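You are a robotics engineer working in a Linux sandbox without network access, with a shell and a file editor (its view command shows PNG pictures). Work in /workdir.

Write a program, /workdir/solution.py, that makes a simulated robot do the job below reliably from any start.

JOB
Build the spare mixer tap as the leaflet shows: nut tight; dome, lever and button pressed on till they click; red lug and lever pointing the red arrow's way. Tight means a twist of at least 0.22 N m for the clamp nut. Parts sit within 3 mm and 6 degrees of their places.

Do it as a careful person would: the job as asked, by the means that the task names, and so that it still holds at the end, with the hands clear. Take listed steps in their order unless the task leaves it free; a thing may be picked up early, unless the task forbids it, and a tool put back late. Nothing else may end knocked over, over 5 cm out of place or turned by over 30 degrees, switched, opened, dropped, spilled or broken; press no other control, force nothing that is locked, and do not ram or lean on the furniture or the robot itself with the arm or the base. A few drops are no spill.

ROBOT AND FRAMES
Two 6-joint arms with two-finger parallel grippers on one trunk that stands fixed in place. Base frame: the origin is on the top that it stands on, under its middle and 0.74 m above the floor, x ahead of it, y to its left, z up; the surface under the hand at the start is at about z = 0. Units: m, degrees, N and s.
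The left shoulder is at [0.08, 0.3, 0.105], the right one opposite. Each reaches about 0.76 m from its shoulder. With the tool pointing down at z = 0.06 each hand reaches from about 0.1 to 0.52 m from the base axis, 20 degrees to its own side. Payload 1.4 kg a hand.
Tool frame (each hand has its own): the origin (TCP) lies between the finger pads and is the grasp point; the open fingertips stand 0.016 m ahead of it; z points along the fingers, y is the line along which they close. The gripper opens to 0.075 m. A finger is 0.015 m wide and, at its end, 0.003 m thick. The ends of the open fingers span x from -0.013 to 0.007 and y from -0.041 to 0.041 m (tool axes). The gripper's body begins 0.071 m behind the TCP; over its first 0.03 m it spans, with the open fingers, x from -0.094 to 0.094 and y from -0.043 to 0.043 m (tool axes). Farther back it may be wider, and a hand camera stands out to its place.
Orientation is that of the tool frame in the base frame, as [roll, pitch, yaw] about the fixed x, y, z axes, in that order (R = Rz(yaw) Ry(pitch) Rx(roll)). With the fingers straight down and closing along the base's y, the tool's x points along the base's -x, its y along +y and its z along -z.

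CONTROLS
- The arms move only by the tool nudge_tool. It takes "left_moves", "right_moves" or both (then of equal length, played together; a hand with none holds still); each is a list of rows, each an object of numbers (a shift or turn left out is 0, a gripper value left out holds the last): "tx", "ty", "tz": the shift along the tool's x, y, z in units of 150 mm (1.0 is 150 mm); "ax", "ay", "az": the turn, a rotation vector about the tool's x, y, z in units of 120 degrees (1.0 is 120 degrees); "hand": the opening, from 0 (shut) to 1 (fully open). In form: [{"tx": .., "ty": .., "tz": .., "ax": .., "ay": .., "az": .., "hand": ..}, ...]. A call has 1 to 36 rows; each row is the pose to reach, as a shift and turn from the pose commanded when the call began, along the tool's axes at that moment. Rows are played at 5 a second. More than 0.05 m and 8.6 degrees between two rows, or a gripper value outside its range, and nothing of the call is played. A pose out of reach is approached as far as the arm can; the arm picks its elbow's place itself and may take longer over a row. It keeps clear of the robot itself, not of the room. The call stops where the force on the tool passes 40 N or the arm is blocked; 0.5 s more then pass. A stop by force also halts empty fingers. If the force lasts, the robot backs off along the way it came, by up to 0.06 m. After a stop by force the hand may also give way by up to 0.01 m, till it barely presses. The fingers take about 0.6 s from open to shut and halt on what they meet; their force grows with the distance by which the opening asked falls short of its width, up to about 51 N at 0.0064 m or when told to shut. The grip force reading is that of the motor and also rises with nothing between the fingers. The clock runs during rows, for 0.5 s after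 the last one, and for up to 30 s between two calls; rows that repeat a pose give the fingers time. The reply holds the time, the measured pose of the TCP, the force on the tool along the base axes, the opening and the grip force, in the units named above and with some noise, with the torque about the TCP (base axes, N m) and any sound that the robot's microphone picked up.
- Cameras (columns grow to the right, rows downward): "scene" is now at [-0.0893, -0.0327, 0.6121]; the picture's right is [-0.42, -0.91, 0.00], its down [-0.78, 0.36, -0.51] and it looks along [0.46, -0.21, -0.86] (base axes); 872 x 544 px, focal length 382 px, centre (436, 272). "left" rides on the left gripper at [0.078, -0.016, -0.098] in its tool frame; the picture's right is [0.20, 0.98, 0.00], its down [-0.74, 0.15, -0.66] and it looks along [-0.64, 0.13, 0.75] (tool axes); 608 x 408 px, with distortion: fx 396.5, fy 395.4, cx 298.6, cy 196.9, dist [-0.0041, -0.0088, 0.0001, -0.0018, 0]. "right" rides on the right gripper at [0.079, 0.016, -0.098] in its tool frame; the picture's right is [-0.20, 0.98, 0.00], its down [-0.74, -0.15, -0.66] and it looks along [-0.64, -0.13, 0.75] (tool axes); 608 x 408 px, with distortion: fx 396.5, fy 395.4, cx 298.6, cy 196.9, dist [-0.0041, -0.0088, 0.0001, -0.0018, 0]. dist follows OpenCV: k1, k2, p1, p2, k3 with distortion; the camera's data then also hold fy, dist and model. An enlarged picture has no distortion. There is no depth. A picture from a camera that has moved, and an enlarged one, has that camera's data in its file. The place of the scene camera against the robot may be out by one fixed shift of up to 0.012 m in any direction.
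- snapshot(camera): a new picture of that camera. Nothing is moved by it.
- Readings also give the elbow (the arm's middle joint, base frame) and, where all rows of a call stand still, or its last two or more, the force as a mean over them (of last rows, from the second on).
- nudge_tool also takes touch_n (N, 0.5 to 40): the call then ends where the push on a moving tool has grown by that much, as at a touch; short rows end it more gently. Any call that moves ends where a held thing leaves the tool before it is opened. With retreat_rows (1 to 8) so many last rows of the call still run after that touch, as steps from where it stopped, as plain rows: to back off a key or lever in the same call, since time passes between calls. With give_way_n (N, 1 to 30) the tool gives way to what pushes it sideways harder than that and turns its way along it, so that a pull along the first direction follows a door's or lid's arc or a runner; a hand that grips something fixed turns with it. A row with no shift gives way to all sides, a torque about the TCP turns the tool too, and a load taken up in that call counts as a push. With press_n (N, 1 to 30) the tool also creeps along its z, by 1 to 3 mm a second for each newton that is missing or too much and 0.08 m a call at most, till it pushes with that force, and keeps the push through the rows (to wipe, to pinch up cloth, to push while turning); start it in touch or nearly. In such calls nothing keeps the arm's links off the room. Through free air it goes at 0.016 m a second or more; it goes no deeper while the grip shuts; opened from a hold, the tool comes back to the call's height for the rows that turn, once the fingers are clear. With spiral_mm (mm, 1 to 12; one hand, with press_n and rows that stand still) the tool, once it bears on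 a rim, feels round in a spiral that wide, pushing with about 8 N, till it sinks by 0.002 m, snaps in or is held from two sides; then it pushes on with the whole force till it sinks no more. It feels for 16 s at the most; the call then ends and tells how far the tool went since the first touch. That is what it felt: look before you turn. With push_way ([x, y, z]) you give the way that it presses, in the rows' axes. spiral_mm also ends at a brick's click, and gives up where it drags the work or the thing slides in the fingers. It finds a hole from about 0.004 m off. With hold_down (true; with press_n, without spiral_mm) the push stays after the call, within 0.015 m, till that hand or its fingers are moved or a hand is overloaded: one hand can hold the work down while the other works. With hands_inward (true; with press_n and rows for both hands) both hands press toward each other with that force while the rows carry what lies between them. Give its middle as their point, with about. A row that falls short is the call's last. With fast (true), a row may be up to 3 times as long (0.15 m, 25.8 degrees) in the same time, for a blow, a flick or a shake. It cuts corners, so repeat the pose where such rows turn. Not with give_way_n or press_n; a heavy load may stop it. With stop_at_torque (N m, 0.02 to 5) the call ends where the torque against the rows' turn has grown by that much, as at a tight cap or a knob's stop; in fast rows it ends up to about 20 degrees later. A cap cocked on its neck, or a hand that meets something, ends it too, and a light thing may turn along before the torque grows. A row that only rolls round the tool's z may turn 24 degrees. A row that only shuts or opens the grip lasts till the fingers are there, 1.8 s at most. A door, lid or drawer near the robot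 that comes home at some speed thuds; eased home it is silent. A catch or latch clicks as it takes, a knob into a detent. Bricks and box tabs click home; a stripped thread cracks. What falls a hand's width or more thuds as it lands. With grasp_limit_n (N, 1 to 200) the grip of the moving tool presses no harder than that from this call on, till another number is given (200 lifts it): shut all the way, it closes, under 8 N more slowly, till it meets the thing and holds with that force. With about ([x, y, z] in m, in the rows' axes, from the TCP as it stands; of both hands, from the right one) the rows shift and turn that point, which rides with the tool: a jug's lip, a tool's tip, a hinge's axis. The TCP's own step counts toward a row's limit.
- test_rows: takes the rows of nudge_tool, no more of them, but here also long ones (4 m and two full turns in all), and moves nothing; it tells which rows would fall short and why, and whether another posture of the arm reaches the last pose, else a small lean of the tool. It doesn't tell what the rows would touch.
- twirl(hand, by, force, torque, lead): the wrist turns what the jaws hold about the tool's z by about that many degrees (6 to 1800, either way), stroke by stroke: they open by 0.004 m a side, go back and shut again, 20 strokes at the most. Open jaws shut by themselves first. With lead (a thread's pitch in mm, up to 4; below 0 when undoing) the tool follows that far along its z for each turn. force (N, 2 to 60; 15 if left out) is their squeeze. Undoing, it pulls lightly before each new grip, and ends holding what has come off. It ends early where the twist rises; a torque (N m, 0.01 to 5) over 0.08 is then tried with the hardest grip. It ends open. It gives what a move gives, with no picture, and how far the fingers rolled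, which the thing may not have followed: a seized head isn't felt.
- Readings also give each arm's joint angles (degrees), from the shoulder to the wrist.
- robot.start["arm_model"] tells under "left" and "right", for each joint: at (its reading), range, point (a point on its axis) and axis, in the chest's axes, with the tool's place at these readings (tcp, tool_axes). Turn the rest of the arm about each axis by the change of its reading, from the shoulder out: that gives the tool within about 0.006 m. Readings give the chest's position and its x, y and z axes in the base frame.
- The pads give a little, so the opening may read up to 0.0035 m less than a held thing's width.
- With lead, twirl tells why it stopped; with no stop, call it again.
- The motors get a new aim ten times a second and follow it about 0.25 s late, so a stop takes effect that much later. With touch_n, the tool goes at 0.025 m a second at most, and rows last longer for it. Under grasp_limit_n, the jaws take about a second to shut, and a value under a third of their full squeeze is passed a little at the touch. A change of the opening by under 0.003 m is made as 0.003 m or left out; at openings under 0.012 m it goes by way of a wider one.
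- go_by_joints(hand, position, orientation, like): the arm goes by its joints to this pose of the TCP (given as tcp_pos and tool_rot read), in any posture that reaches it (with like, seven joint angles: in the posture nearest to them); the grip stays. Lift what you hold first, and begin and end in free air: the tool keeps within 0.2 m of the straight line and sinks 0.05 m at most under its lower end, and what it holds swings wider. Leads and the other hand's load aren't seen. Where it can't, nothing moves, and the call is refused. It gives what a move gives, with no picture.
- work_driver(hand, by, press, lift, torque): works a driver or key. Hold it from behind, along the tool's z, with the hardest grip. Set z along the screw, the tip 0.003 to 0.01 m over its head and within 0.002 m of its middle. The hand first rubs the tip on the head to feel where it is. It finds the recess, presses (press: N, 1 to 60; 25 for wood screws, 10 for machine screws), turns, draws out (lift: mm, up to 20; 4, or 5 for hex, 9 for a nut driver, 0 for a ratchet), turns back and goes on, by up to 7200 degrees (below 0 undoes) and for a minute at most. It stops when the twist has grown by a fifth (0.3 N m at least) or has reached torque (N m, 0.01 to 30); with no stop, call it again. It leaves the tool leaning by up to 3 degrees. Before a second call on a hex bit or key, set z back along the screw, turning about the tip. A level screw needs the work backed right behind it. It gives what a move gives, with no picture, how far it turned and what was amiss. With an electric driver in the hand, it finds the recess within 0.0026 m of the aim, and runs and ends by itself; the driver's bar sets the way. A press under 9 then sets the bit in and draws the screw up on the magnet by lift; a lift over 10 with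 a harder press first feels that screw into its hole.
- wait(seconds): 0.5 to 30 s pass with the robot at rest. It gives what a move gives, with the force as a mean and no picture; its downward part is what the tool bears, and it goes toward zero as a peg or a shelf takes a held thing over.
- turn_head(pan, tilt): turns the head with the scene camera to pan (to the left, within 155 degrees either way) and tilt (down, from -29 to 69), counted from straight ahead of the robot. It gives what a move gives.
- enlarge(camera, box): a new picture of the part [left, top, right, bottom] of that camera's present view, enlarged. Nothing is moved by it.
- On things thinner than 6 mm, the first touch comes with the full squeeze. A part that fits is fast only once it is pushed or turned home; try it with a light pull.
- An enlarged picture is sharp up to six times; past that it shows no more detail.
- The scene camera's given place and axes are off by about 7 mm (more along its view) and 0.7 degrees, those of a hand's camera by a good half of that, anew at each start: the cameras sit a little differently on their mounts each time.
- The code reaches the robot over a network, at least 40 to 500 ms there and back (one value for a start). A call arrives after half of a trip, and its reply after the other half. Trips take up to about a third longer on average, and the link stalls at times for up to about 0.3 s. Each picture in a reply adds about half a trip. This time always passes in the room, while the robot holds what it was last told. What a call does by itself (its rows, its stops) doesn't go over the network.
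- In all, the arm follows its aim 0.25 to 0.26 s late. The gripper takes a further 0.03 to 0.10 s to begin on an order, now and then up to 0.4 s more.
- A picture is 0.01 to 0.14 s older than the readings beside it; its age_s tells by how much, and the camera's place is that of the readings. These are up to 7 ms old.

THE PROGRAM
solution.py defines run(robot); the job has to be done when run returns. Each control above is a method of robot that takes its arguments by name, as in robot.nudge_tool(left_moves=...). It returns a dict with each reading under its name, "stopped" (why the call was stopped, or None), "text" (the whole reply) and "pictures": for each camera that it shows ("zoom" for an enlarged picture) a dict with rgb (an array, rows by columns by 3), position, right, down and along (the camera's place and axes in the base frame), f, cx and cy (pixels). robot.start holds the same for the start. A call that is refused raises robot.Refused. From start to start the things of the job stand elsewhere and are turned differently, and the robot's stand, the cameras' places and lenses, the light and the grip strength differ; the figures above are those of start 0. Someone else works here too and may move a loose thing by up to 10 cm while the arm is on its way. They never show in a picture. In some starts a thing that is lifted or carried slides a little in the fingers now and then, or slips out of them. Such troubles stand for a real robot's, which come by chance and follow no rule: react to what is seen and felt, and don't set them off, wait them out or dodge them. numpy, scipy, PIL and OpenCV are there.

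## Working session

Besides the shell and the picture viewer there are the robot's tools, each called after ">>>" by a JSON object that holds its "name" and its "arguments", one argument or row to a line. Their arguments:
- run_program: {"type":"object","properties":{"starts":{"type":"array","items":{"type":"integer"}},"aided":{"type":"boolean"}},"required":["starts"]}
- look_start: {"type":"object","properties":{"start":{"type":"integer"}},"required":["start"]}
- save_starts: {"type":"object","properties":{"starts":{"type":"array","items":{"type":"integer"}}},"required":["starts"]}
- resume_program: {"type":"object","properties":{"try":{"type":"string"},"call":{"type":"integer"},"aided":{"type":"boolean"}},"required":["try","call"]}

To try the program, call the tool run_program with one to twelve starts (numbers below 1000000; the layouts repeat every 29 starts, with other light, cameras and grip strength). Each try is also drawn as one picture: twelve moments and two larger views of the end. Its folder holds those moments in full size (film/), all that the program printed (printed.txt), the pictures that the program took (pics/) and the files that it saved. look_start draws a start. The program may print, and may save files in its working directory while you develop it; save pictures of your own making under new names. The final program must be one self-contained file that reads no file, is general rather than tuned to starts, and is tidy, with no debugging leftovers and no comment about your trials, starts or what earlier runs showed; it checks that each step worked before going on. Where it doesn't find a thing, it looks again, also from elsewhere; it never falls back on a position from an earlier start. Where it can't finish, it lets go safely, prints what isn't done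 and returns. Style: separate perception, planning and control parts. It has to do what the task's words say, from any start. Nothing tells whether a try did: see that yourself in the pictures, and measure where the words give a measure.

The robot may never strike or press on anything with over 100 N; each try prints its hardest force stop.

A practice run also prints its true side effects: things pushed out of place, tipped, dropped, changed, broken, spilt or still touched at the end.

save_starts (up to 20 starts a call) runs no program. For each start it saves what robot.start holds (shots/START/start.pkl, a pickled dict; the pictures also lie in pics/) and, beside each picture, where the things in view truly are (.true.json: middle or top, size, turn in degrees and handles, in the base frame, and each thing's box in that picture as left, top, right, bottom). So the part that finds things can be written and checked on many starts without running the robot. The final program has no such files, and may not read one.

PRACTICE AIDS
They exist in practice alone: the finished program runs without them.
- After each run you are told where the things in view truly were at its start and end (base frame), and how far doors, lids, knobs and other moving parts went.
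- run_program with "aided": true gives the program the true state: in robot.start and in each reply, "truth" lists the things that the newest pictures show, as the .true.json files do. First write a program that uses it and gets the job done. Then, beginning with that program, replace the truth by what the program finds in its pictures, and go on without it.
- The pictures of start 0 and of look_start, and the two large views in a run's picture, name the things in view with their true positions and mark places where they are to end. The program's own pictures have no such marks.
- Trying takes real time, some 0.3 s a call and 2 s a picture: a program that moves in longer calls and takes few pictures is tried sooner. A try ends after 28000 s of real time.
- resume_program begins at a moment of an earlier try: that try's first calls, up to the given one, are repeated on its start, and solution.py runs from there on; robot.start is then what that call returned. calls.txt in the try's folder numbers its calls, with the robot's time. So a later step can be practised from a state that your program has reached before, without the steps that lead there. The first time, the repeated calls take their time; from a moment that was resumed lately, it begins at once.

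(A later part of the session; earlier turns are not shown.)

```bash
cd /workdir; cat src/e_finding.py src/i_survey.py
```

```text
# ======================================================================================
# PERCEPTION: finding things on the mat by their colours
# ======================================================================================

# Warmth (log red over blue) and greenness of each paint against the mat under the same light, and their spreads.
PAINTS = {"mat": (0, 0, 0.16, 0.055), "grey": (0.08, -0.16, 0.15, 0.055), "wood": (0.62, -0.1, 0.2, 0.07),
          "brass": (1.0, 0.1, 0.28, 0.09), "red": (1.15, -0.6, 0.4, 0.22), "blue": (-0.65, -0.16, 0.25, 0.1)}
CELL, TABLE_CORNER, TABLE_CELLS = 0.003, np.array([-0.3, -1.0]), (420, 668)
CORNERS = np.vstack([np.eye(3), -np.eye(3)])
FIXTURES = (BOARD, LEAFLET, STAND, REST)


def lattice(xs, ys, z):
    return np.array([(x, y, z) for x in xs for y in ys], float)


def circle(radius, z, count=10):
    a = np.arange(count) * 2 * math.pi / count
    return np.c_[radius * np.cos(a), radius * np.sin(a), np.full(count, z)]


def rim(x0, x1, half_width, z):
    """Points along the four sides of a rectangle."""
    along, across = np.linspace(x0, x1, 6)[1:-1], np.linspace(-half_width, half_width, 6)[1:-1]
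    return np.vstack([lattice(along, (-half_width, half_width), z), lattice((x0, x1), across, z)])


class Pattern:
    """How a thing is told from the mat. Each form is an attitude in which it may lie, with the paints at groups of
    points (millimetres) on it and round it; period is the yaw in degrees over which they differ. Its edges, or a
    red mark, then have to tell between as many yaws as it has fronts; least is the share of them that must show."""

    def __init__(self, shape, forms, period=1, fronts=1, mark=None, count=1, least=0.5):
        self.shape, self.forms, self.count, self.least = shape, forms, count, least
        self.round, pitch = period == fronts == 1, 7.5 if shape.radius > 0.1 else 15
        self.yaws = np.arange(0, period, pitch) * DEG
        self.turns = np.array([0, -0.4, 0.4] if period > 1 else [0]) * pitch * DEG
        self.fronts = [pose(shape.middle) @ turn_z(k * 2 * math.pi / fronts) @ pose(-shape.middle) for k in range(fronts)]
        self.mark = None if mark is None else np.array(mark, float) * MM


def form(on, around, attitude=np.eye(4)):
    return attitude, *([(paint, np.array(points, float) * MM) for paint, points in groups] for groups in (on, around))


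def plate_forms(paint, top):
    return [form([(paint, lattice((-17, 17), (-108, -75, -42, 42, 75, 108), top))],
                 [("not grey", lattice((-40, 40), (-90, -30, 30, 90), top)),
                  ("not grey", lattice((-10, 10), (-138, 138), top))], shift(z=height * MM)) for height in (14, 0)]


def spout_form(height, roll, pitch):
    attitude = shift(z=height * MM) @ turn_x(roll * DEG) @ turn_y(pitch * DEG)
    path, level = np.array(SPOUT_PATH), attitude[:2, :3]
    x, z = (np.interp(np.arange(0.8, 8, 0.6) ** 1.6 / 8 ** 0.6, np.arange(len(path)), c) for c in path.T[:2])
    along = np.c_[x, 0 * x, z]
    ahead = unit(level @ (along[5] - along[0])) @ level
    aside = np.cross(attitude[2, :3], ahead)
    hub = [(0, 0, 21) + 46 * (ahead * math.cos(a) + aside * math.sin(a)) for a in np.arange(90, 271, 45) * DEG]
    return form([("grey", along), ("grey", np.vstack([circle(22, z, 6) for z in (10, 34)]))],
                [("not grey", np.vstack([along[:8] + 30 * aside, along[:8] - 30 * aside])),
                 ("not grey", np.vstack([hub, along[-3] + 42 * ahead]))], attitude)


BOARD_PATTERN = Pattern(BOARD, [form([("light", lattice((-66, -35, 35, 66), (-135, -70, 70, 135), DECK)),
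                                      ("brass", [(0, 0, z) for z in (50, 62, 80, 90)])],
                                     [("not grey", rim(-94, 94, 164, DECK))])], 180, fronts=2, mark=(60, 0, DECK + 0.3))
PATTERNS = [
    Pattern(LEAFLET, [form([("grey", lattice((-88 + 0.58 * z,), (-195, -100, 0, 100, 195), z + 8)) for z in (3, 45)],
                           [("mat", lattice((-110,), (-190, -100, 0, 100, 190), 0)),
                            *(("mat", lattice((-90, -70, -50), (side * 228,), 12)) for side in (-1, 1))])], 360),
    Pattern(STAND, [form([("wood", lattice((-26, 30, 80, 130, 184), (-26, 0, 26), 14))],
                         [("not wood", rim(-48, 206, 50, 14))])], 180, fronts=2),
    Pattern(REST, [form([("wood", points) for points in shown], [("not wood", lattice((-100, -12, 12, 100), (-88, 88), 12))])
                   for shown in ((lattice((-80, -10, 0, 10, 80), (-62, 62), 12), lattice((0,), (-40, -20, 0, 20, 40), 5)),
                                 (lattice((-80, -60, -40, 40, 60, 80), (-62, 62), 12),))], 180, least=0.27),
    Pattern(PLATE, plate_forms("light", 11), 180),
    Pattern(GASKET, plate_forms("dark", 4), 180),
    Pattern(SPOUT, [spout_form(*lie) for lie in ((14, 0, 0), (18, 0, 17), (12.3, 0, 30), (20, 45, 30), (20, -45, 30),
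                                                 (25, 92, 30), (25, -92, 30))], 360),
    Pattern(NUT, [form([("brass", circle(16, 16))], [("not brass", circle(34, 10))])]),
    Pattern(CARTRIDGE, [form([("blue", np.vstack([circle(7, 9, 5), circle(11, 22, 5)]))], [("not blue", circle(30, 12))])],
            fronts=12, mark=(15.8, 0, 21.1)),
    Pattern(BUTTON, [form([("red", circle(4, 8, 5))], [("mat", circle(20, 5))])]),
    Pattern(LEVER, [form([("grey", circle(11, 20, 8)), ("grey", [(x, 0, 12 + 0.3 * x) for x in (28, 38, 48, 58)])],
                         [("not grey", circle(32, 12)[2:9]), ("not grey", lattice((42, 58), (-20, 20), 26))])], 360),
    Pattern(DOME, [form([("grey", np.vstack([circle(17, 24), circle(20, 12)]))], [("not grey", circle(40, 13))])]),
    Pattern(RING, [form([("light", circle(21.5, 6, 14))], [("mat", circle(6, 4, 4)), ("mat", circle(34, 4, 14))])], count=2)]
PATTERN_OF = {pattern.shape: pattern for pattern in PATTERNS}


def likeness(form_, T, sample):
    """How well the paints suit a form at pose T, from 0 to 1; sample gives a paint's likelihood at a point."""
    return math.prod((sum(sample(paint, p) for p in apply(T, points)) / len(points) + 0.03) ** (0.5 / len(groups))
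                     for groups in form_[1:] for paint, points in groups)


def tints(rgb, blur):
    """Brightness, warmth and greenness of a picture's colours, as logarithms."""
    r, g, b = np.moveaxis(np.log(cv2.GaussianBlur(rgb.astype(np.float32), (0, 0), blur) + 8), -1, 0)
    return np.stack([(r + g + b) / 3, r - b, g - (r + b) / 2], -1)


def redness(view, mesh, T, point):
    """Whether a point of a thing shows red (1) or not (-1); 0 where the thing itself hides it."""
    uv = view.project(apply(T, point))
    if not view.inside(uv) or mesh.hides(apply(inv(T), view.T[:3, 3]), point[None])[0]:
        return 0
    return 1 if tints(cv2.getRectSubPix(view.rgb, (5, 5), tuple(map(float, uv))), 0.3)[..., 2].mean() < -0.2 else -1


class Chart:
    """A view sorted into paints, and which of its pixels are taken up by what is known already."""

    def __init__(self, view):
        self.view = view
        tint = tints(view.rgb, 0.6)
        green = cv2.erode(((tint[..., 2] > 0.1) & (np.abs(tint[..., 1] - 0.08) < 0.42)).astype(np.float32), None)
        small = cv2.resize(np.dstack([tint * green[..., None], green]), None, fx=0.25, fy=0.25,
                           interpolation=cv2.INTER_AREA)
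        mat = cv2.resize(sum(weight * cv2.GaussianBlur(small, (0, 0), blur) for blur, weight in
                             ((2, 1), (6, 0.1), (20, 0.01), (60, 0.001))), (view.width, view.height))
        mat = mat[..., :3] / (mat[..., 3:] + 1e-12)
        bright, warm, greenness = np.moveaxis(tint - mat, -1, 0)
        vivid = 0.18 / np.clip(mat[..., 2], 0.12, 0.24)
        odds = {name: np.exp(-0.5 * (((warm * vivid - w) / dw) ** 2 + ((greenness * vivid - g) / dg) ** 2))
                for name, (w, g, dw, dg) in PAINTS.items()}
        total = sum(odds.values()) + 0.004
        self.paints = {name: value / total for name, value in odds.items()}
        self.paints["light"] = self.paints["grey"] * np.clip(0.5 + 3 * (bright - 0.05), 0, 1)
        self.paints["dark"] = self.paints["grey"] - self.paints["light"]
        self.ground = view.on_plane(np.dstack(np.mgrid[:view.height, :view.width][::-1]), 0)[..., :2]
        self.hidden = np.linalg.norm(self.ground, axis=2) > 2.5

    def cover(self, outlines, nearest=0.015):
        """Mask of the convex hulls of sets of points, as far as they lie ahead of the camera."""
        mask = np.zeros(self.hidden.shape, np.uint8)
        for points in outlines:
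            points = apply(inv(self.view.T), points)
            ahead, behind = points[points[:, 2] > nearest], points[points[:, 2] <= nearest, None]
            cuts = ahead + (behind - ahead) * (ahead[:, 2:] - nearest) / (ahead[:, 2:] - behind[..., 2:])
            if len(ahead):
                corners = np.round(self.view.pixels(np.vstack([ahead, *cuts]))).astype(np.int32)
                cv2.fillConvexPoly(mask, cv2.convexHull(corners), 1)
        return mask

    def hide(self, mesh, T):
        faces = apply(T, mesh.vertices)[mesh.faces[mesh.facing(apply(inv(T), self.view.T[:3, 3]))]]
        self.hidden |= cv2.dilate(self.cover(faces), None) > 0

    def hide_robot(self, solids):
        """Hides the large patches within the rough outline of the robot, but not small things beside it."""
        eye = self.view.T[:3, 3]
        rough = self.cover(skin_of(solid) for solid in solids if norm(solid[0][:3, 3] - eye) > 0.15)
        patches = cv2.connectedComponents(rough & (self.paints["mat"] < 0.5), connectivity=4)[1]
        pixel_areas = (((self.ground - eye[:2]) ** 2).sum(2) + eye[2] ** 2) / self.view.focal[0] ** 2
        self.hidden |= (patches > 0) & (np.bincount(patches.ravel(), pixel_areas.ravel())[patches] > 0.067 ** 2)

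    def keep_changes(self, before):
        """Takes for mat all that looks as it did in an earlier view from the same place."""
        change = tints(self.view.rgb, 0.8) - tints(before.rgb, 0.8)
        changed = np.clip((np.linalg.norm(change - np.median(change, axis=(0, 1)), axis=2) - 0.05) / 0.06, 0, 1)
        self.paints = {name: changed * paint + (name == "mat") * (1 - changed) for name, paint in self.paints.items()}

    def hide_beyond(self, borders):
        self.hidden |= (self.ground @ borders[:, :2].T + borders[:, 2] > -0.01).any(2)

    def shows(self, points, paint=None):
        """Which of the points are in plain view, and have that paint if one is given."""
        points = apply(inv(self.view.T), points)
        uv = self.view.pixels(points)
        seen = self.view.inside(uv) & (points[:, 2] > 0.02)
        pixels = tuple(np.round(uv[seen]).astype(int).T[::-1])
        seen[seen] = ~self.hidden[pixels] & (paint is None or self.paints[paint][pixels] > 0.5)
        return seen

    @staticmethod
    def unknown(paint):
        """What counts for a paint where it cannot be seen."""
        return 0.55 if paint.startswith(("not", "mat")) else 0.3

    def image(self, paint):
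        """How likely a paint is at each pixel."""
        name = paint.removeprefix("not ")
        return np.where(self.hidden, self.unknown(paint), self.paints[name] if name == paint else 1 - self.paints[name])

    def layer(self, paint, height):
        """The same for each cell of the table, at that height."""
        back, (fx, fy), (cx, cy) = inv(self.view.T), self.view.focal, self.view.centre
        plane = np.c_[back[:3, 0] * CELL, back[:3, 1] * CELL, apply(back, np.r_[TABLE_CORNER, height])]
        return cv2.warpPerspective(self.image(paint).astype(np.float32),
                                   np.array([[fx, 0, cx], [0, fy, cy], [0, 0, 1]]) @ plane, TABLE_CELLS,
                                   flags=cv2.INTER_LINEAR | cv2.WARP_INVERSE_MAP, borderValue=self.unknown(paint))

    def match(self, pattern, T):
        """How well the paints suit the thing at this pose."""
        image = functools.cache(self.image)

        def sample(paint, point):
            uv = self.view.project(point)
            return image(paint)[round(uv[1]), round(uv[0])] if self.view.inside(uv) else self.unknown(paint)

        return max(likeness(form_, T, sample) for form_ in pattern.forms)

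    def mat_points(self):
        """Points on the borders of the mat as far as it shows."""
        green = cv2.morphologyEx((self.layer("mat", 0) > 0.7).astype(np.uint8), cv2.MORPH_OPEN, np.ones((7, 7)))
        patches = [c[:, 0] for c in cv2.findContours(green, cv2.RETR_EXTERNAL, cv2.CHAIN_APPROX_SIMPLE)[0]
                   if cv2.contourArea(c) * CELL ** 2 > 0.004]
        return np.vstack([np.zeros((0, 2)), *patches]) * CELL + TABLE_CORNER

    def search(self, pattern):
        """Yields, the likeliest place first, the poses in which the thing may lie there."""
        (width, height), pad, scores, yaws = TABLE_CELLS, 110, [], []

        @functools.cache
        def layer(paint, level):
            return np.pad(self.layer(paint, level * 0.004), pad)

        def sample(paint, point):
            x, y = pad + np.round(point[:2] / CELL).astype(int)
            return layer(paint, round(point[2] / 0.004))[y:y + height, x:x + width]

        def centred(T):
            return shift(*-apply(T, pattern.shape.middle)[:2]) @ T

        for form_ in pattern.forms:
            maps = np.array([likeness(form_, centred(turn_z(yaw) @ form_[0]), sample) for yaw in pattern.yaws])
            scores.append(maps.max(0))
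            yaws.append(maps.argmax(0))
        scores = np.array(scores)
        while scores.max() > 0.62:
            _, row, column = np.unravel_index(scores.argmax(), scores.shape)
            near = np.hypot(*np.ogrid[-row:height - row, -column:width - column]) * CELL < 0.012 + pattern.shape.radius / 3
            poses = []
            for score, yaw, form_ in zip(scores * near, yaws, pattern.forms):
                row, column = np.unravel_index(score.argmax(), score.shape)
                if score.max() > scores.max() - 0.12:
                    poses.append(shift(*TABLE_CORNER + (column * CELL, row * CELL))
                                 @ centred(turn_z(pattern.yaws[yaw[row, column]]) @ form_[0]))
            yield poses, scores.max()
            scores[:, near] = 0


def best_front(view, pattern, poses, spread, blockers, reach):
    """Fits a thing from each of these poses, turned to each of its fronts; gives the best pose and its fit."""
    found, mesh = [], pattern.shape.mesh
    for T in poses:
        for front in pattern.fronts:
            T_fit, fit = locate(view, mesh, T @ front, spread, blockers, reach, pattern.turns)
            red = 0 if pattern.mark is None else redness(view, mesh, T_fit, pattern.mark)
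            found.append((fit.count * fit.support * 1.3 ** red, T_fit, fit))
    return max(found, key=lambda entry: entry[0])[1:]


def shake(view, shape, T, fit, blockers, reach):
    """Tries a poor fit again from other attitudes, as a fallen part may lie askew; gives the best pose and its fit."""
    chance, middle = np.random.default_rng(0), pose(shape.middle)
    mesh, found = shape.mesh.at(inv(middle)), (T, fit)
    for _ in range(20):
        if not 0.2 < found[1].support < 0.68:
            break
        start = moved(found[0] @ middle, np.r_[0, 0, 0, chance.normal(0, 7 * DEG, 3)])
        other, trial = locate(view, mesh, start, [0.015] * 3 + [0.2] * 3, blockers, reach)
        if trial.count * trial.support > 1.05 * found[1].count * found[1].support:
            found = other @ inv(middle), trial
    return found if found[1].support > max(0.55, fit.support + 0.1) else (T, fit)


def grounded(shape, T, eye, supports):
    """The pose near T, along the line of sight, at which a thing rests on the mat or on one of these solids."""
    middle = apply(T, shape.middle)
    if tilt_of(T) < 2.5 * DEG:
        T = pose(middle) @ turn_z(yaw_of(T)) @ pose(-shape.middle)
    drops = np.arange(-0.05, 0.03, 0.0005)
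    shifts = np.outer(drops, (middle - eye) / (eye - middle)[2])
    supports = [(where, half - (0.003, 0.003, 0), max(0, rounding - 0.003)) for where, half, rounding in supports]
    points = apply(T, np.vstack([skin_of(solid, 0.005) for solid in shape.solids])) + shifts[:, None]
    gaps = np.minimum(points[..., 2], distance(supports, points)).min(1)
    return pose(shifts[np.argmin((drops / 0.007) ** 2 + np.minimum(gaps / 0.0005, 4.5) ** 2)]) @ T


def identify(view, pattern, poses, blockers, supports):
    """The best of these poses for a thing after fitting it to the edges of a close view, and the fit."""
    shape = pattern.shape
    reach, tilt = min(0.02, 0.006 + shape.radius / 12), 0.12 if shape is SPOUT else 0.015
    spread = [reach, reach, 0.008, tilt, tilt, 1e-4 if pattern.round else 0.01 / shape.radius]
    T, fit = best_front(view, pattern, poses, spread, blockers, reach)
    if shape in FIXTURES:
        ray = apply(T, shape.middle) - view.T[:3, 3]
        return pose(T[:3, 3] - ray * T[2, 3] / ray[2]) @ turn_z(yaw_of(T)), fit
    T, fit = shake(view, shape, T, fit, blockers, reach)
    return grounded(shape, T, view.T[:3, 3], supports), fit


def mat_borders(points):
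    """The rectangle round points of the mat, as four (outward x, outward y, minus distance from the origin)."""
    corners = cv2.boxPoints(cv2.minAreaRect(points.astype(np.float32))).astype(float)
    outward = unit((corners + np.roll(corners, 1, axis=0)) / 2 - corners.mean(0))
    return np.c_[outward, -(outward * corners).sum(1)]


# ======================================================================================
# PERCEPTION: keeping the room up to date
# ======================================================================================

AHEAD = (-10, 57)
LOOKS = (AHEAD, (-48, 55), (30, 55))


class Surveyor:
    """Finds the things on the mat and measures those on the tap, while the arms are parked."""

    def __init__(self, worker):
        self.worker, self.room, self.head = worker, worker.room, worker.head
        self.mat_points, self.forgotten = np.zeros((0, 2)), []
        self.cells = self.odds = self.before = None

    def face_board(self):
        if self.head.angles != AHEAD:
            self.head.turn(*AHEAD)

    def lacking(self):
        """The patterns of the things whose places are not known."""
        return [pattern for pattern in PATTERNS if sum(t.shape is pattern.shape for t in self.room.things) < pattern.count]

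    def lying(self):
        """The things that are neither fitted nor held."""
        return [thing for thing in self.room.things
                if not thing.fitted and all(thing is not hand.load for hand in self.worker.hands.values())]

    def forget(self, thing):
        self.room.things.remove(thing)
        self.forgotten.append(thing)

    def chart(self, view):
        """Sorts a view into paints, leaving out the robot and what lies beyond the mat."""
        chart, hands = Chart(view), self.worker.hands.values()
        if self.room.board is None or self.head.angles not in self.head.errors:
            self.mat_points = np.vstack([self.mat_points, chart.mat_points()])
            if len(self.mat_points) < 8:
                raise Missing("the mat does not show")
            self.room.set_mat(mat_borders(self.mat_points))
        chart.hide_robot([TRUNK_FOOT] + [solid for hand in hands for solid in self.room.arm_solids(hand.side, hand.q())])
        chart.hide_beyond(self.room.mat)
        for hand in hands:
            chart.hide(fingers_at(hand.opening()), hand.tool())
            if hand.load is not None:
                chart.hide(hand.load.shape.mesh, hand.part())
        return chart

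    def examine(self, eye, pattern, poses, itself=None):
        """Looks closely at a place where a thing may lie; gives its pose if it does."""
        shape, room = pattern.shape, self.room
        view = eye.picture(np.vstack([apply(T, shape.skin) + 0.015 * way for T in poses for way in CORNERS]))
        back = inv(view.T)
        blockers = view.fingers + [(thing.shape.mesh, back @ thing.T) for thing in room.things if thing is not itself]
        T, fit = identify(view, pattern, poses, blockers, room.supports(itself))
        shown = view.inside(view.project(apply(T, shape.skin))).mean()
        return T if fit.support > pattern.least and fit.count > 60 and (shown > 0.6 or shape in FIXTURES) else None

    def search(self, eye, chart, pattern):
        """Yields the poses of such things that a chart shows."""
        for (poses, _), _ in zip(chart.search(pattern), range(3 + pattern.count)):
            T = self.examine(eye, pattern, poses + self.on_deck(chart.view, pattern.shape, poses))
            if T is not None:
                yield T

    def on_deck(self, view, shape, poses):
        """The poses on top of the board that look much like these on the mat."""
        if shape in FIXTURES:
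            return []
        rays = [view.T[:3, 3] - apply(T, shape.middle) for T in poses]
        poses = [pose(ray * DECK * MM / ray[2]) @ T for ray, T in zip(rays, poses)]
        return [T for T in poses if distance(self.room.board.solids()[:1], apply(T, shape.middle)[None])[0] < shape.top]

    def find_board(self):
        """Finds the board for the first time; that sight of it levels the base frame."""
        for angles in LOOKS:
            for T in self.search(self.head, self.chart(self.head.turn(*angles)), BOARD_PATTERN):
                self.room.board = Thing(BOARD, T, fitted=True)
                self.room.things.append(self.room.board)
                return self.look(angles)
        raise Missing("the board was not found")

    def check_board(self):
        """Makes sure that the board stands where it stood, or finds where it has been pushed."""
        view, known = self.look(AHEAD), self.room.board.T
        T = self.examine(self.head, BOARD_PATTERN, [known], self.room.board)
        if T is None:
            rough, _ = locate(view, self.room.tap_mesh(), known, [0.1, 0.1, 0.002, 0.01, 0.01, 0.2], [], 0.12,
                              np.arange(-4, 5) * 0.08)
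            T = self.examine(self.head, BOARD_PATTERN, [rough], self.room.board)
        if T is None:
            raise Missing("the board is not where it was")
        T = min((T, T @ turn_z(math.pi)), key=lambda T: norm(offset(known, T)[3:]))
        if norm(offset(known, T) * (1, 1, 1, 0, 0, 0.1)) > 0.002:
            self.room.move_board(T)

    def look(self, angles):
        """The whole view at this pan and tilt, where the camera's error is measured on the board once."""
        view = self.head.turn(*angles)
        if angles not in self.head.errors:
            self.chart(view)
            close = self.head.picture(apply(self.room.board.T, BOARD.skin))
            seen, fit = sight_board(close, self.room.board, [], False)
            error = inv(close.told) @ (self.room.board.T @ inv(seen) if fit.support > 0.5 else close.T)
            self.head.errors[angles] = error
            view.T = self.head.camera()
        return view

    def in_view(self, chart, thing):
        points = apply(thing.T, thing.shape.skin)
        shown = chart.shows(points)
        for other in self.room.things:
            if other is not thing:
                shown &= ~other.shape.mesh.hides(apply(inv(other.T), chart.view.T[:3, 3]), apply(inv(other.T), points))
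        return shown.mean() > 0.7

    def recheck(self, chart, doubted):
        """Measures anew the things whose paints do not show where they should, and those of the doubted shape."""
        for thing in self.lying():
            pattern = PATTERN_OF[thing.shape]
            if not self.room.on_tap(thing.T) and self.in_view(chart, thing) \
                    and (thing.shape is doubted or chart.match(pattern, thing.T) < 0.58):
                T = self.examine(self.head, pattern, [thing.T], thing)
                if T is None:
                    self.forget(thing)
                else:
                    thing.T = T

    def add_found(self, eye, chart, patterns):
        for pattern in patterns:
            for T in self.search(eye, chart, pattern):
                self.room.things.append(Thing(pattern.shape, T))
                if pattern.shape not in (STAND, REST):
                    chart.hide(pattern.shape.mesh, T)
                if pattern not in self.lacking():
                    break

    def take_in(self, eye, view, doubted=None):
        """Forgets what is no longer where a view should show it, and adds what it shows of the lacking things."""
        chart = self.chart(view)
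        if eye is self.head:
            self.recheck(chart, doubted)
        for thing in self.room.things:
            if thing.shape not in (STAND, REST):
                chart.hide(thing.shape.mesh, thing.T)
        self.add_found(eye, chart, self.lacking())
        self.weigh_cells(chart, eye is self.head)

    def weigh_cells(self, chart, from_afar):
        """A lacking thing is not where the mat shows bare, and likelier where something unknown shows, unless close
        looks keep failing to tell what that is."""
        spots = self.cells + lattice((-0.009, 0, 0.009), (-0.009, 0, 0.009), 0)[:, None]
        shown, bare = (np.array([chart.shows(points, paint) for points in spots]) for paint in (None, "mat"))
        odd = (shown & ~bare).any(0) & (self.odds > 0)
        self.odds[odd] = np.where(from_afar | (self.odds[odd] == 1), 4, 0.4 * self.odds[odd])
        self.odds[bare.all(0)] = 0

    def survey(self, step=None):
        """Brings the room up to date with the scene camera; the parts for this step are found anew."""
        if self.room.board is None:
            self.find_board()
        else:
            self.check_board()
        for thing in self.lying():
            if thing.lost or (step and self.room.on_tap(thing.T) and not self.inspect(thing, step)):
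                self.forget(thing)
        self.cells = self.room.mat_cells()
        self.odds = np.ones(len(self.cells))
        for angles in LOOKS:
            self.take_in(self.head, self.look(angles), step.shape if step and angles == AHEAD else None)
            if not self.lacking():
                break
        self.face_board()
        for old in [thing for thing in self.forgotten if step and thing.shape is step.shape][-1:]:
            self.trace_back(Thing(old.shape, old.T), step)

    def remember(self):
        """Keeps a view of the room as it is, against which a fallen part will stand out."""
        self.before = self.look(AHEAD)

    def trace_back(self, thing, step):
        """Looks for a part that does not show on the mat: on the tap, where it last was, and on the other things."""
        pattern = PATTERN_OF[thing.shape]
        if pattern not in self.lacking():
            return
        T = thing.T if self.inspect(thing, step, 0.6) else self.examine(self.head, pattern, [thing.T])
        if T is not None:
            self.room.things.append(Thing(thing.shape, T))
        elif self.before is not None:
            chart = self.chart(self.look(AHEAD))
            chart.keep_changes(self.before)
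            self.add_found(self.head, chart, [pattern])

    def search_by_hand(self, wanted):
        """Looks with the hands' cameras where the scene camera cannot, first near the last known places, for as
        long as one of the wanted shapes is lacking."""
        for seed in range(20):
            weights = self.odds * (distance(self.room.solids(), self.cells) > 0.008)
            if not any(pattern.shape in wanted for pattern in self.lacking()) or not weights.any():
                break
            for old in [thing for thing in self.forgotten if thing.shape in wanted][-2:]:
                weights *= np.where(np.linalg.norm(self.cells[:, :2] - old.middle()[:2], axis=1) < 0.13, 5, 1)
            cells, weights = self.cells[weights > 0], weights[weights > 0]
            gain, q, hand = max(((*next_search_view(self.room.space(hand.side), cells, weights, seed), hand)
                                 for hand in self.worker.hands.values() if hand.load is None), key=lambda plan: plan[0])
            if gain > 0:
                self.worker.park(but=hand)
                self.worker.travel(hand, q, FULL_OPENING)
                view = hand.picture()
                self.odds[np.linalg.norm(view.project(self.cells) - view.centre + (0, 60), axis=1) < 120] *= 0.7
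                self.take_in(hand, view)
        self.worker.park()

    def inspect(self, thing, step, least=0.4):
        """Measures a part on the tap and puts its pose right; tells whether it is there at all."""
        board, shape = self.room.board.T, step.shape
        self.face_board()
        yaw = yaw_of(inv(board) @ thing.T)
        yaw = step.yaws[np.abs(wrap(step.yaws - yaw)).argmin()] if step.keyed else yaw
        rises = np.arange(-THREAD_RUN * (shape is NUT), min(step.entry - step.home, 0.03) + 0.002, 0.004)
        homes = [shift(z=step.home + rise) @ turn_z(yaw) for rise in rises]
        if shape is SPOUT:
            homes += [homes[0] @ turn_z(aside * DEG) for aside in (-12, -9, -6, -3, 3, 6, 9, 12)]
        view = self.head.picture(np.vstack([apply(board @ T, shape.skin) + 0.012 * way
                                            for T in homes for way in CORNERS]))
        swing = {SPOUT: 0.15, CARTRIDGE: 0.06, LEVER: 0.06, GASKET: 0.02, PLATE: 0.02}.get(shape, 1e-4)
        T, fit = locate_on_tap(view, board, self.room.tap_mesh([thing]), shape, homes, swing, [])
        if fit.support > least:
            thing.T = board @ T
        return fit.support > least
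```

```bash
cd /workdir; cat src/b_shapes.py src/c_vision.py
```

```text
# ======================================================================================
# SHAPES of the parts, the fixtures and the fingers, in millimetres
# A part's frame has its origin under its axis and x toward its lug, handle or nozzle.
# ======================================================================================

def block(x0, x1, y0, y1, z0, z1, rounding=0.0):
    """Solid for collision tests: (pose, half sizes, radius of the upright corners)."""
    low, high = np.array([x0, y0, z0]) * MM, np.array([x1, y1, z1]) * MM
    return pose((low + high) / 2), (high - low) / 2, rounding * MM


def disc(radius, z0, z1, x=0.0, y=0.0):
    return block(x - radius, x + radius, y - radius, y + radius, z0, z1, radius)


def rod(a, b, radius):
    """Round solid between two (x, z) points."""
    (x0, z0), (x1, z1) = a, b
    T = shift((x0 + x1) / 2 * MM, 0, (z0 + z1) / 2 * MM) @ turn_y(math.atan2(x1 - x0, z1 - z0))
    return T, np.array([radius, radius, math.hypot(x1 - x0, z1 - z0) / 2 + 1]) * MM, radius * MM


def placed(solids, T):
    return [(T @ where, half, rounding) for where, half, rounding in solids]


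def stadium(half_width, half_length):
    a = np.linspace(0, math.pi, 17)
    end = np.c_[half_width * np.cos(a), half_length - half_width + half_width * np.sin(a)]
    return np.vstack([end, -end])


def slab(levels):
    """Plate with round ends, from (half width, half length, height) levels."""
    return loft([np.c_[stadium(w, n), np.full(34, z)] * MM for w, n, z in levels], crease=60 * DEG)


def hole(radius, top, y=0.0):
    """Rim of a hole in a flat face."""
    return lathe([(radius + 0.3, top + 0.05), (radius, top + 0.05)], drawn=(1,), caps=False).at(shift(y=y * MM))


def pipe(path, hub, sides=20):
    """Bent pipe along (x, z, radius) stations that grows out of an upright hub of that radius."""
    path = np.array(path, float)
    runs = unit(np.diff(path[:, :2], axis=0))
    tangents = unit(np.vstack([runs[:1], runs[1:] + runs[:-1], runs[-1:]]))
    a = np.arange(sides) * 2 * math.pi / sides
    loops = [np.c_[x - tz * r * np.sin(a), r * np.cos(a), z + tx * r * np.sin(a)]
             for (x, z, r), (tx, tz) in zip(path, tangents)]
    loops[0] += np.outer(np.sqrt(hub ** 2 - loops[0][:, 1] ** 2) - loops[0][:, 0], (1, 0, runs[0, 1] / runs[0, 0]))
    return loft([loop * MM for loop in loops], caps=False, crease=70 * DEG)


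class Shape:
    """What a thing looks like (mesh) and what it is in the way of (solids)."""

    def __init__(self, name, mesh, solids, weight=0.0, balance=(0, 0, 0)):
        self.name, self.mesh, self.solids = name, mesh, solids
        self.weight, self.balance = weight, np.array(balance) * MM
        self.top = float(mesh.vertices[:, 2].max())
        self.middle = (mesh.vertices.min(0) + mesh.vertices.max(0)) / 2
        self.radius = float(np.linalg.norm(mesh.vertices - self.middle, axis=1).max())
        self.skin = np.vstack([skin_of(solid) for solid in solids])


def skin_of(solid, spacing=0.025):
    """Points spread over the rims of a solid."""
    T, half, rounding = solid
    a = np.arange(8) * math.pi / 4 + math.pi / 8
    way = np.c_[np.cos(a), np.sin(a)]
    corners = np.sign(way) * (half[:2] - rounding) + way * rounding
    rim = np.vstack([np.linspace(p, q, max(1, int(norm(p - q) / spacing)), endpoint=False)
                     for p, q in zip(corners, np.roll(corners, 1, axis=0))])
    heights = np.linspace(-half[2], half[2], 2 + int(1.25 * half[2] / spacing))
    return apply(T, np.vstack([np.c_[rim, np.full(len(rim), z)] for z in heights]))


DECK = 40.9
POST_TOP = 127.0
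PIN_Y = 95.75
SPOUT_PATH = [(24, 20.9, 11.2), (62, 51.0, 11.8), (100, 83.5, 13.1), (120, 97.6, 13.6), (140, 106.5, 15.6),
              (156, 111.8, 17.4), (164.5, 111.0, 17.8), (170.7, 105.6, 17.3), (177.9, 92.5, 16.6)]


def board_mesh():
    mesh = box(-80, 80, -150, 150, 4.3, DECK) + lathe(
        [(18.75, DECK), (18.75, 68.2), (18.75, 70.7), (18.75, 97.3), (18.75, 99.7), (18.75, 112.3), (17.8, 113.3),
         (17.8, 124.2), (16.5, POST_TOP), (14.9, POST_TOP), (14.3, 126.2), (14.3, 102)],
        drawn=(1, 2, 3, 4, 10), crease=80 * DEG)
    for side in (-1, 1):
        mesh += box(13.8, 17.6, *sorted((side * 3.6, side * 6.0)), 113.1, 127.2)
        mesh += lathe([(2.77, DECK), (2.77, DECK + 6.7), (1.2, DECK + 10.7)], sides=12).at(shift(y=side * PIN_Y * MM))
    arrow = np.array([(53.5, -11, DECK + 0.1), (73.5, 0, DECK + 0.1), (53.5, 11, DECK + 0.1)]) * MM
    return mesh + Mesh(arrow, [(0, 1, 2)], [(0, 1), (1, 2), (0, 2)])


def lever_mesh():
    hub = lathe([(16.7, 0), (18, 1.2), (18, 17.2), (16.07, 21.4), (3.93, 22.3), (3.93, 25.7), (2.94, 27.4)],
                drawn=(3,), crease=70 * DEG)
    section = np.array([(-1, -1.65), (-0.9, -2.28), (0.9, -2.28), (1, -1.65), (1, 1.65), (0.9, 2.28), (-0.9, 2.28), (-1, 1.65)])
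    loops = [np.c_[np.full(8, x), section * (half, 1)] * MM for x, half in ((0, 7.63), (49.4, 6.25), (54.8, 3.95))]
    return hub + loft(loops, crease=75 * DEG).at(shift(15 * MM, 0, 15.4 * MM) @ turn_y(-16.8 * DEG))


LEAFLET_FACE = shift(-91 * MM, 0, 5 * MM) @ turn_y(30 * DEG)


def leaflet_mesh():
    """The leaning sheet with its printed frame, on its foot."""
    def frame(x, y, low, high):
        return Mesh(np.array([(x, y, low), (x, -y, low), (x, -y, high), (x, y, high)]) * MM,
                    [(0, 1, 2), (0, 2, 3)], [(0, 1), (1, 2), (2, 3), (0, 3)])

    return (frame(0, 210, 0, 297) + frame(-0.1, 201.5, 7, 267)).at(LEAFLET_FACE) + box(-96, 96, -210, 210, 0, 4)


BOARD = Shape("board", board_mesh(),
              [block(-80, 80, -150, 150, 0, DECK), disc(18.75, DECK, POST_TOP),
               disc(3, DECK, DECK + 11, y=PIN_Y), disc(3, DECK, DECK + 11, y=-PIN_Y)])
LEAFLET = Shape("leaflet", leaflet_mesh(),
                placed([block(-6, 30, -213, 213, -8, 300)], LEAFLET_FACE) + [block(-20, 98, -213, 213, 0, 150)])
STAND = Shape("spout stand", box(-36, 194, -36, 36, 0, 14) + lathe([(18.8, 14), (18.8, 52), (15.5, 56.5)], crease=80 * DEG),
              [block(-36, 194, -36, 36, 0, 14), disc(18.8, 14, 57)])
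REST = Shape("plate rest", box(-85, 85, 55, 69, 0, 13.5) + box(-85, 85, -69, -55, 0, 13.5) + box(-6, 6, -55, 55, 0, 5),
             [block(-85, 85, 55, 70, 0, 14), block(-85, 85, -70, -55, 0, 14), block(-6, 6, -55, 55, 0, 6)])
GASKET = Shape("gasket",
               slab([(28, 127, 0), (28, 127, 4)]) + hole(19.4, 4) + hole(3.5, 4, y=PIN_Y) + hole(3.5, 4, y=-PIN_Y),
               [block(-28, 28, -127, 127, 0, 4, 28)], weight=0.4)
PLATE = Shape("deck plate", slab([(27.5, 126, 0), (27.5, 126, 7.5), (26.6, 125.1, 10), (24.5, 123, 11)]) + hole(19.4, 11),
              [block(-27.5, 27.5, -126, 126, 0, 11, 27.5)], weight=1.5)
RING = Shape("bearing ring",
             lathe([(19, 7.2), (19, 0.9), (19.8, 0), (23.5, 0), (24, 0.6), (24, 7.5), (23.5, 8), (19.8, 8), (19, 7.2)],
                   drawn=(0, 5, 6, 7), caps=False, crease=60 * DEG),
             [disc(24, 0, 8)])
SPOUT = Shape("spout",
              lathe([(19.25, 39.9), (19.25, 1.1), (24.7, 1.1), (24.7, 41), (20.4, 41), (19.25, 39.9)],
                    drawn=(0, 4), caps=False, crease=80 * DEG) + pipe(SPOUT_PATH, 24.7),
              [disc(24.7, 0, 41)] + [rod(a[:2], b[:2], (a[2] + b[2]) / 2) for a, b in zip(SPOUT_PATH, SPOUT_PATH[1:])],
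              weight=3.5, balance=(100, 0, 75))
CARTRIDGE = Shape("cartridge",
                  lathe([(11.9, 0), (13.8, 2.1), (13.8, 25.9), (9, 25.9), (9, 31.3), (8.4, 31.8)], crease=80 * DEG)
                  + box(-3.52, 3.52, -5, 5, 31.8, 51.6) + box(13.1, 16.95, -2.8, 2.8, 10, 21.9),
                  [disc(14, 0, 26.4), disc(9.1, 26.4, 31.8), block(-3.5, 3.5, -5.1, 5.1, 31.8, 51.5),
                   block(13, 17.3, -2.9, 2.9, 9, 21)], weight=0.3)
NUT = Shape("clamp nut", lathe([(21.4, 0), (21.4, 16.6), (20.3, 17.7), (9.6, 17.7), (9.6, 13.7)],
                               drawn=(2, 3, 4), crease=80 * DEG), [disc(21.5, 0, 18)], weight=0.4)
DOME = Shape("dome", lathe([(24.8, 0), (25.25, 0.7), (25.25, 14.7), (24.8, 20.2), (21.1, 23.9), (16.9, 25.1), (9.9, 25.1),
                            (9.9, 20.3)], crease=80 * DEG), [disc(25, 0, 26)], weight=0.6)
LEVER = Shape("lever", lever_mesh(), [disc(18, 0, 22), disc(3.8, 22, 27.4), rod((16, 15.7), (68, 31), 7)],
              weight=0.6)
BUTTON = Shape("button", lathe([(8.5, 0), (8.5, 8.2), (5, 9.9), (0.3, 10.5)], drawn=(1,), crease=80 * DEG),
               [disc(8.5, 0, 10.5)])

# Sections of a finger: z, back edge x, inner face y at the back and at the front, outer face y at the front.
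FINGER_SECTIONS = [(-62.8, -95.4, 4.7, 3.8, 21.4), (-50, -93.2, 3.5, 3.1, 21.5), (-40, -57.1, 2.5, 2.5, 17.5),
                   (-28, -43.3, 1.2, 1.7, 12.6), (-16, -30.7, 0, 1, 7.55), (-6, -24, 0, 1, 5.07),
                   (4, -17.1, 0, 1, 3.56), (16.4, -5.1, 0, 0.7, 1.3)]
FINGER_FRONT = 6.5
FINGERTIP = np.array([1.0, 0.0, 16.3]) * MM
FULL_OPENING = 75 * MM


def finger_mesh(side):
    loops = [np.array([(back, y_back, z), (FINGER_FRONT, y_front, z), (FINGER_FRONT, outer, z),
                       (back, min(outer, y_back + 10), z)]) for z, back, y_back, y_front, outer in FINGER_SECTIONS]
    return loft([(loop * (1, side, 1))[::side] * MM for loop in loops])


FINGERS = {side: finger_mesh(side) for side in (1, -1)}


def fingers_at(opening):
    return FINGERS[1].at(shift(y=opening / 2)) + FINGERS[-1].at(shift(y=-opening / 2))


# ======================================================================================
# PERCEPTION: pictures, and fitting the outline of a known shape to their edges
# ======================================================================================

class View:
    """A picture with its lens; T is the camera's pose in the base frame as far as it is known, and fingers are
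    the (mesh, pose in the camera's frame) of those that stand before a hand's camera."""

    def __init__(self, picture):
        self.rgb = np.ascontiguousarray(picture["rgb"][:, :, :3]).astype(np.uint8)
        self.height, self.width = self.rgb.shape[:2]
        self.focal = np.array([picture["f"], picture.get("fy", picture["f"])], float)
        self.centre = np.array([picture["cx"], picture["cy"]], float) - 0.5
        self.dist = np.array(picture.get("dist", np.zeros(5)), float)
        u, _, vt = np.linalg.svd(np.array([picture["right"], picture["down"], picture["along"]], float).T)
        self.T = self.told = pose(picture["position"], u @ vt)
        self.fingers, self._slopes = [], None

    def pixels(self, points):
        """Pixels of points given in the camera's frame."""
        xy = points[..., :2] / np.maximum(points[..., 2:], 1e-3)
        if self.dist.any():
            k1, k2, p1, p2, k3 = self.dist
            x, y = xy[..., 0], xy[..., 1]
            r2 = np.minimum(x * x + y * y, 1.5)
            gain = 1 + r2 * (k1 + r2 * (k2 + r2 * k3))
            xy = np.stack([x * gain + 2 * p1 * x * y + p2 * (r2 + 2 * x * x),
                           y * gain + 2 * p2 * x * y + p1 * (r2 + 2 * y * y)], -1)
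        return xy * self.focal + self.centre

    def project(self, points):
        return self.pixels(apply(inv(self.T), points))

    def inside(self, uv, border=3):
        return ((uv >= border) & (uv <= (self.width - 1 - border, self.height - 1 - border))).all(-1)

    def on_plane(self, uv, height):
        """Base-frame points at that height which show at these pixels."""
        xy = (np.asarray(uv, float) - self.centre) / self.focal
        rays = np.concatenate([xy, np.ones_like(xy[..., :1])], -1) @ self.T[:3, :3].T
        return self.T[:3, 3] + rays * (height - self.T[2, 3]) / np.minimum(rays[..., 2:], -1e-3)

    def slopes(self):
        """Colour gradients along x and y, and the size of the grain in them."""
        if self._slopes is None:
            smooth = cv2.GaussianBlur(np.sqrt(self.rgb.astype(np.float32) + 12) * 20, (0, 0), 0.9)
            gx, gy = (cv2.Scharr(smooth, -1, dx, 1 - dx, scale=1 / 32) for dx in (1, 0))
            grain = max(0.25, float(np.median(np.linalg.norm(gx[::5, ::5], axis=2))))
            self._slopes = gx, gy, grain
        return self._slopes

    def edges_across(self, uv, normals, reach):
        """For each point the offsets and strengths (0 to 1) of the edges along its normal."""
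        gx, gy, grain = self.slopes()
        steps = np.arange(-reach - 1, reach + 2, dtype=np.float32)
        where = (uv[:, None] + normals[:, None] * steps[:, None]).astype(np.float32)
        sx, sy = (cv2.remap(g, where, None, cv2.INTER_LINEAR) for g in (gx, gy))
        nx, ny = normals[:, 0, None, None], normals[:, 1, None, None]
        across = np.linalg.norm(sx * nx + sy * ny, axis=2)
        along = np.linalg.norm(sx * ny - sy * nx, axis=2)[:, 1:-1]
        before, here, after = across[:, :-2], across[:, 1:-1], across[:, 2:]
        peak = (here >= before) & (here > after)
        offsets = steps[1:-1] + np.where(peak, 0.5 * (before - after) / np.minimum(before - 2 * here + after, -1e-6), 0)
        clear = np.maximum(here - 1.5 * along - grain, 0)
        return offsets, peak * clear / (clear + 4 * grain)


class Trace:
    """Points on the visible outline of a mesh at pose T (camera frame), evenly spaced in the picture."""

    def __init__(self, view, mesh, T, blockers=(), count=260):
        eye = inv(T)[:3, 3]
        pairs = mesh.outline(eye)
        ends = apply(T, mesh.vertices[pairs])
        ahead = (ends[:, :, 2] > 0.02).any(1)
        pairs, ends = pairs[ahead], ends[ahead]
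        depth = np.maximum(ends[:, :, 2].mean(1), 0.05)
        span = np.linalg.norm(np.cross(ends[:, 1] - ends[:, 0], unit(ends.mean(1))), axis=1) / depth * view.focal[0]
        total = np.r_[0, np.cumsum(span)]
        spacing = min(max(total[-1] / (1.6 * count), 1.5), 9.0)
        marks = np.arange(spacing / 2, total[-1], spacing)
        k = np.searchsorted(total, marks) - 1
        self.pairs, self.share = pairs[k], ((marks - total[k]) / span[k])[:, None]
        points = apply(T, self.points(mesh))
        keep = view.inside(view.pixels(points)) & (points[:, 2] > 0.02)
        for other, where in ((mesh, T), *blockers):
            back = inv(where)
            if keep.any():
                keep[keep] = ~other.hides(back[:3, 3], apply(back, points[keep]))
        self.pairs, self.share, points = self.pairs[keep], self.share[keep], points[keep]
        self.uv = view.pixels(points)
        run = unit(mesh.vertices[self.pairs[:, 1]] - mesh.vertices[self.pairs[:, 0]]) @ T[:3, :3].T
        tangents = unit(view.pixels(points + 1e-4 * run) - self.uv)
        self.normals = np.c_[-tangents[:, 1], tangents[:, 0]]
        self.spacing = spacing

    def points(self, mesh):
        return mesh.vertices[self.pairs[:, 0]] * (1 - self.share) + mesh.vertices[self.pairs[:, 1]] * self.share


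class Fit:
    """Adjusts parameters until the outlines of meshes lie on the edges in pictures.

    scene(x) gives (view, mesh, pose in the camera's frame) for each thing to be matched; spread is how far
    each parameter is expected to lie from zero; blockers are (mesh, pose) that only hide things, by view if
    there are several.
    """

    def __init__(self, scene, spread, blockers=(), start=None):
        self.scene, self.spread, self.blockers = scene, np.array(spread, float), blockers
        self.x = np.zeros(len(spread)) if start is None else np.array(start, float)
        self.information = np.diag(self.spread ** -2)
        self.support, self.supports, self.count = 0.0, [], 0

    def _linearise(self):
        things = self.scene(self.x)
        traces = [Trace(view, mesh, T, self.blockers[view] if isinstance(self.blockers, dict) else self.blockers)
                  for view, mesh, T in things]
        columns = []
        for step in np.eye(len(self.x)) * 1e-5:
            columns.append(np.vstack([view.pixels(apply(T, trace.points(mesh))) - trace.uv
                                      for (view, mesh, T), trace in zip(self.scene(self.x + step), traces)]) / 1e-5)
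        return things, traces, np.stack(columns, -1)

    def slide(self, reach):
        """Finds the shift in the (one) picture that best lays the outlines on its edges, and takes it up."""
        things, traces, motion = self._linearise()
        if len(motion) < 12:
            return self
        gx, gy, grain = things[0][0].slopes()
        scale = max(1, int(reach / 22))
        size = np.sqrt((gx ** 2 + gy ** 2).sum(2))
        weight = 1 / (size + 5 * grain) ** 2
        field = np.dstack([((gx ** 2 - gy ** 2).sum(2)) * weight, 2 * (gx * gy).sum(2) * weight])
        field = cv2.GaussianBlur(field, (0, 0), 0.8 + 0.7 * scale)[::scale, ::scale]
        r = int(reach / scale) + 1
        field = np.pad(field, ((r, r + 1), (r, r + 1), (0, 0)))
        uv = np.round(np.vstack([t.uv for t in traces]) / scale).astype(int)
        nx, ny = np.vstack([t.normals for t in traces]).T
        score = np.zeros((2 * r + 1, 2 * r + 1), np.float32)
        for (u, v), way in zip(uv, np.c_[nx * nx - ny * ny, 2 * nx * ny].astype(np.float32)):
            score += field[v:v + 2 * r + 1, u:u + 2 * r + 1] @ way
        rows, cols = np.mgrid[-r:r + 1, -r:r + 1]
        best = np.unravel_index(np.argmax(score * (1 - 0.15 * (rows ** 2 + cols ** 2) / r ** 2)), score.shape)
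        J = motion.reshape(-1, len(self.x))
        wanted = np.tile([cols[best] * scale, rows[best] * scale], len(uv))
        self.x += np.linalg.solve(J.T @ J / len(J) + np.diag(self.spread ** -2), J.T @ wanted / len(J))
        return self

    def settle(self, reach=6.0, finest=0.7):
        """Draws the outlines onto the nearest edges, first loosely and then tightly."""
        prior = np.diag(self.spread ** -2)
        width = reach / 2
        while True:
            things, traces, motion = self._linearise()
            if len(motion) < 12:
                self.support, self.supports, self.count = 0.0, [0.0] * len(things), 0
                return self
            J = np.einsum("nk,nkp->np", np.vstack([t.normals for t in traces]), motion)
            found = [view.edges_across(t.uv, t.normals, int(3 * width + 2)) for (view, _, _), t in zip(things, traces)
                     if len(t.uv)]
            offsets, strength = (np.vstack(f) for f in zip(*found))
            step = np.zeros(len(self.x))
            for sigma in np.maximum(width * np.array([1, 1, 0.85, 0.7, 0.6, 0.5]), finest):
                miss = offsets - (J @ step)[:, None]
                odds = strength * np.exp(-0.5 * (miss / sigma) ** 2)
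                trust = odds / (odds.sum(1, keepdims=True) + 0.12)
                weight = trust.sum(1) / (sigma ** 2 * 12)
                self.information = J.T @ (J * weight[:, None]) + prior
                pull = J.T @ ((trust * miss).sum(1) / (sigma ** 2 * 12)) - prior @ (self.x + step)
                step += np.linalg.solve(self.information, pull)
            self.x += step
            if width <= 1.5 * finest:
                break
            width *= 0.55
        miss = np.abs(offsets - (J @ step)[:, None])
        hit = ((miss < 1.8 * finest) & (strength > 0.2)).any(1)
        parts = np.split(hit, np.cumsum([len(t.uv) for t in traces])[:-1])
        self.support, self.count = float(hit.mean()), int(hit.sum())
        self.supports = [float(p.mean()) if len(p) else 0.0 for p in parts]
        self.traces, self.hits = traces, parts
        return self
```

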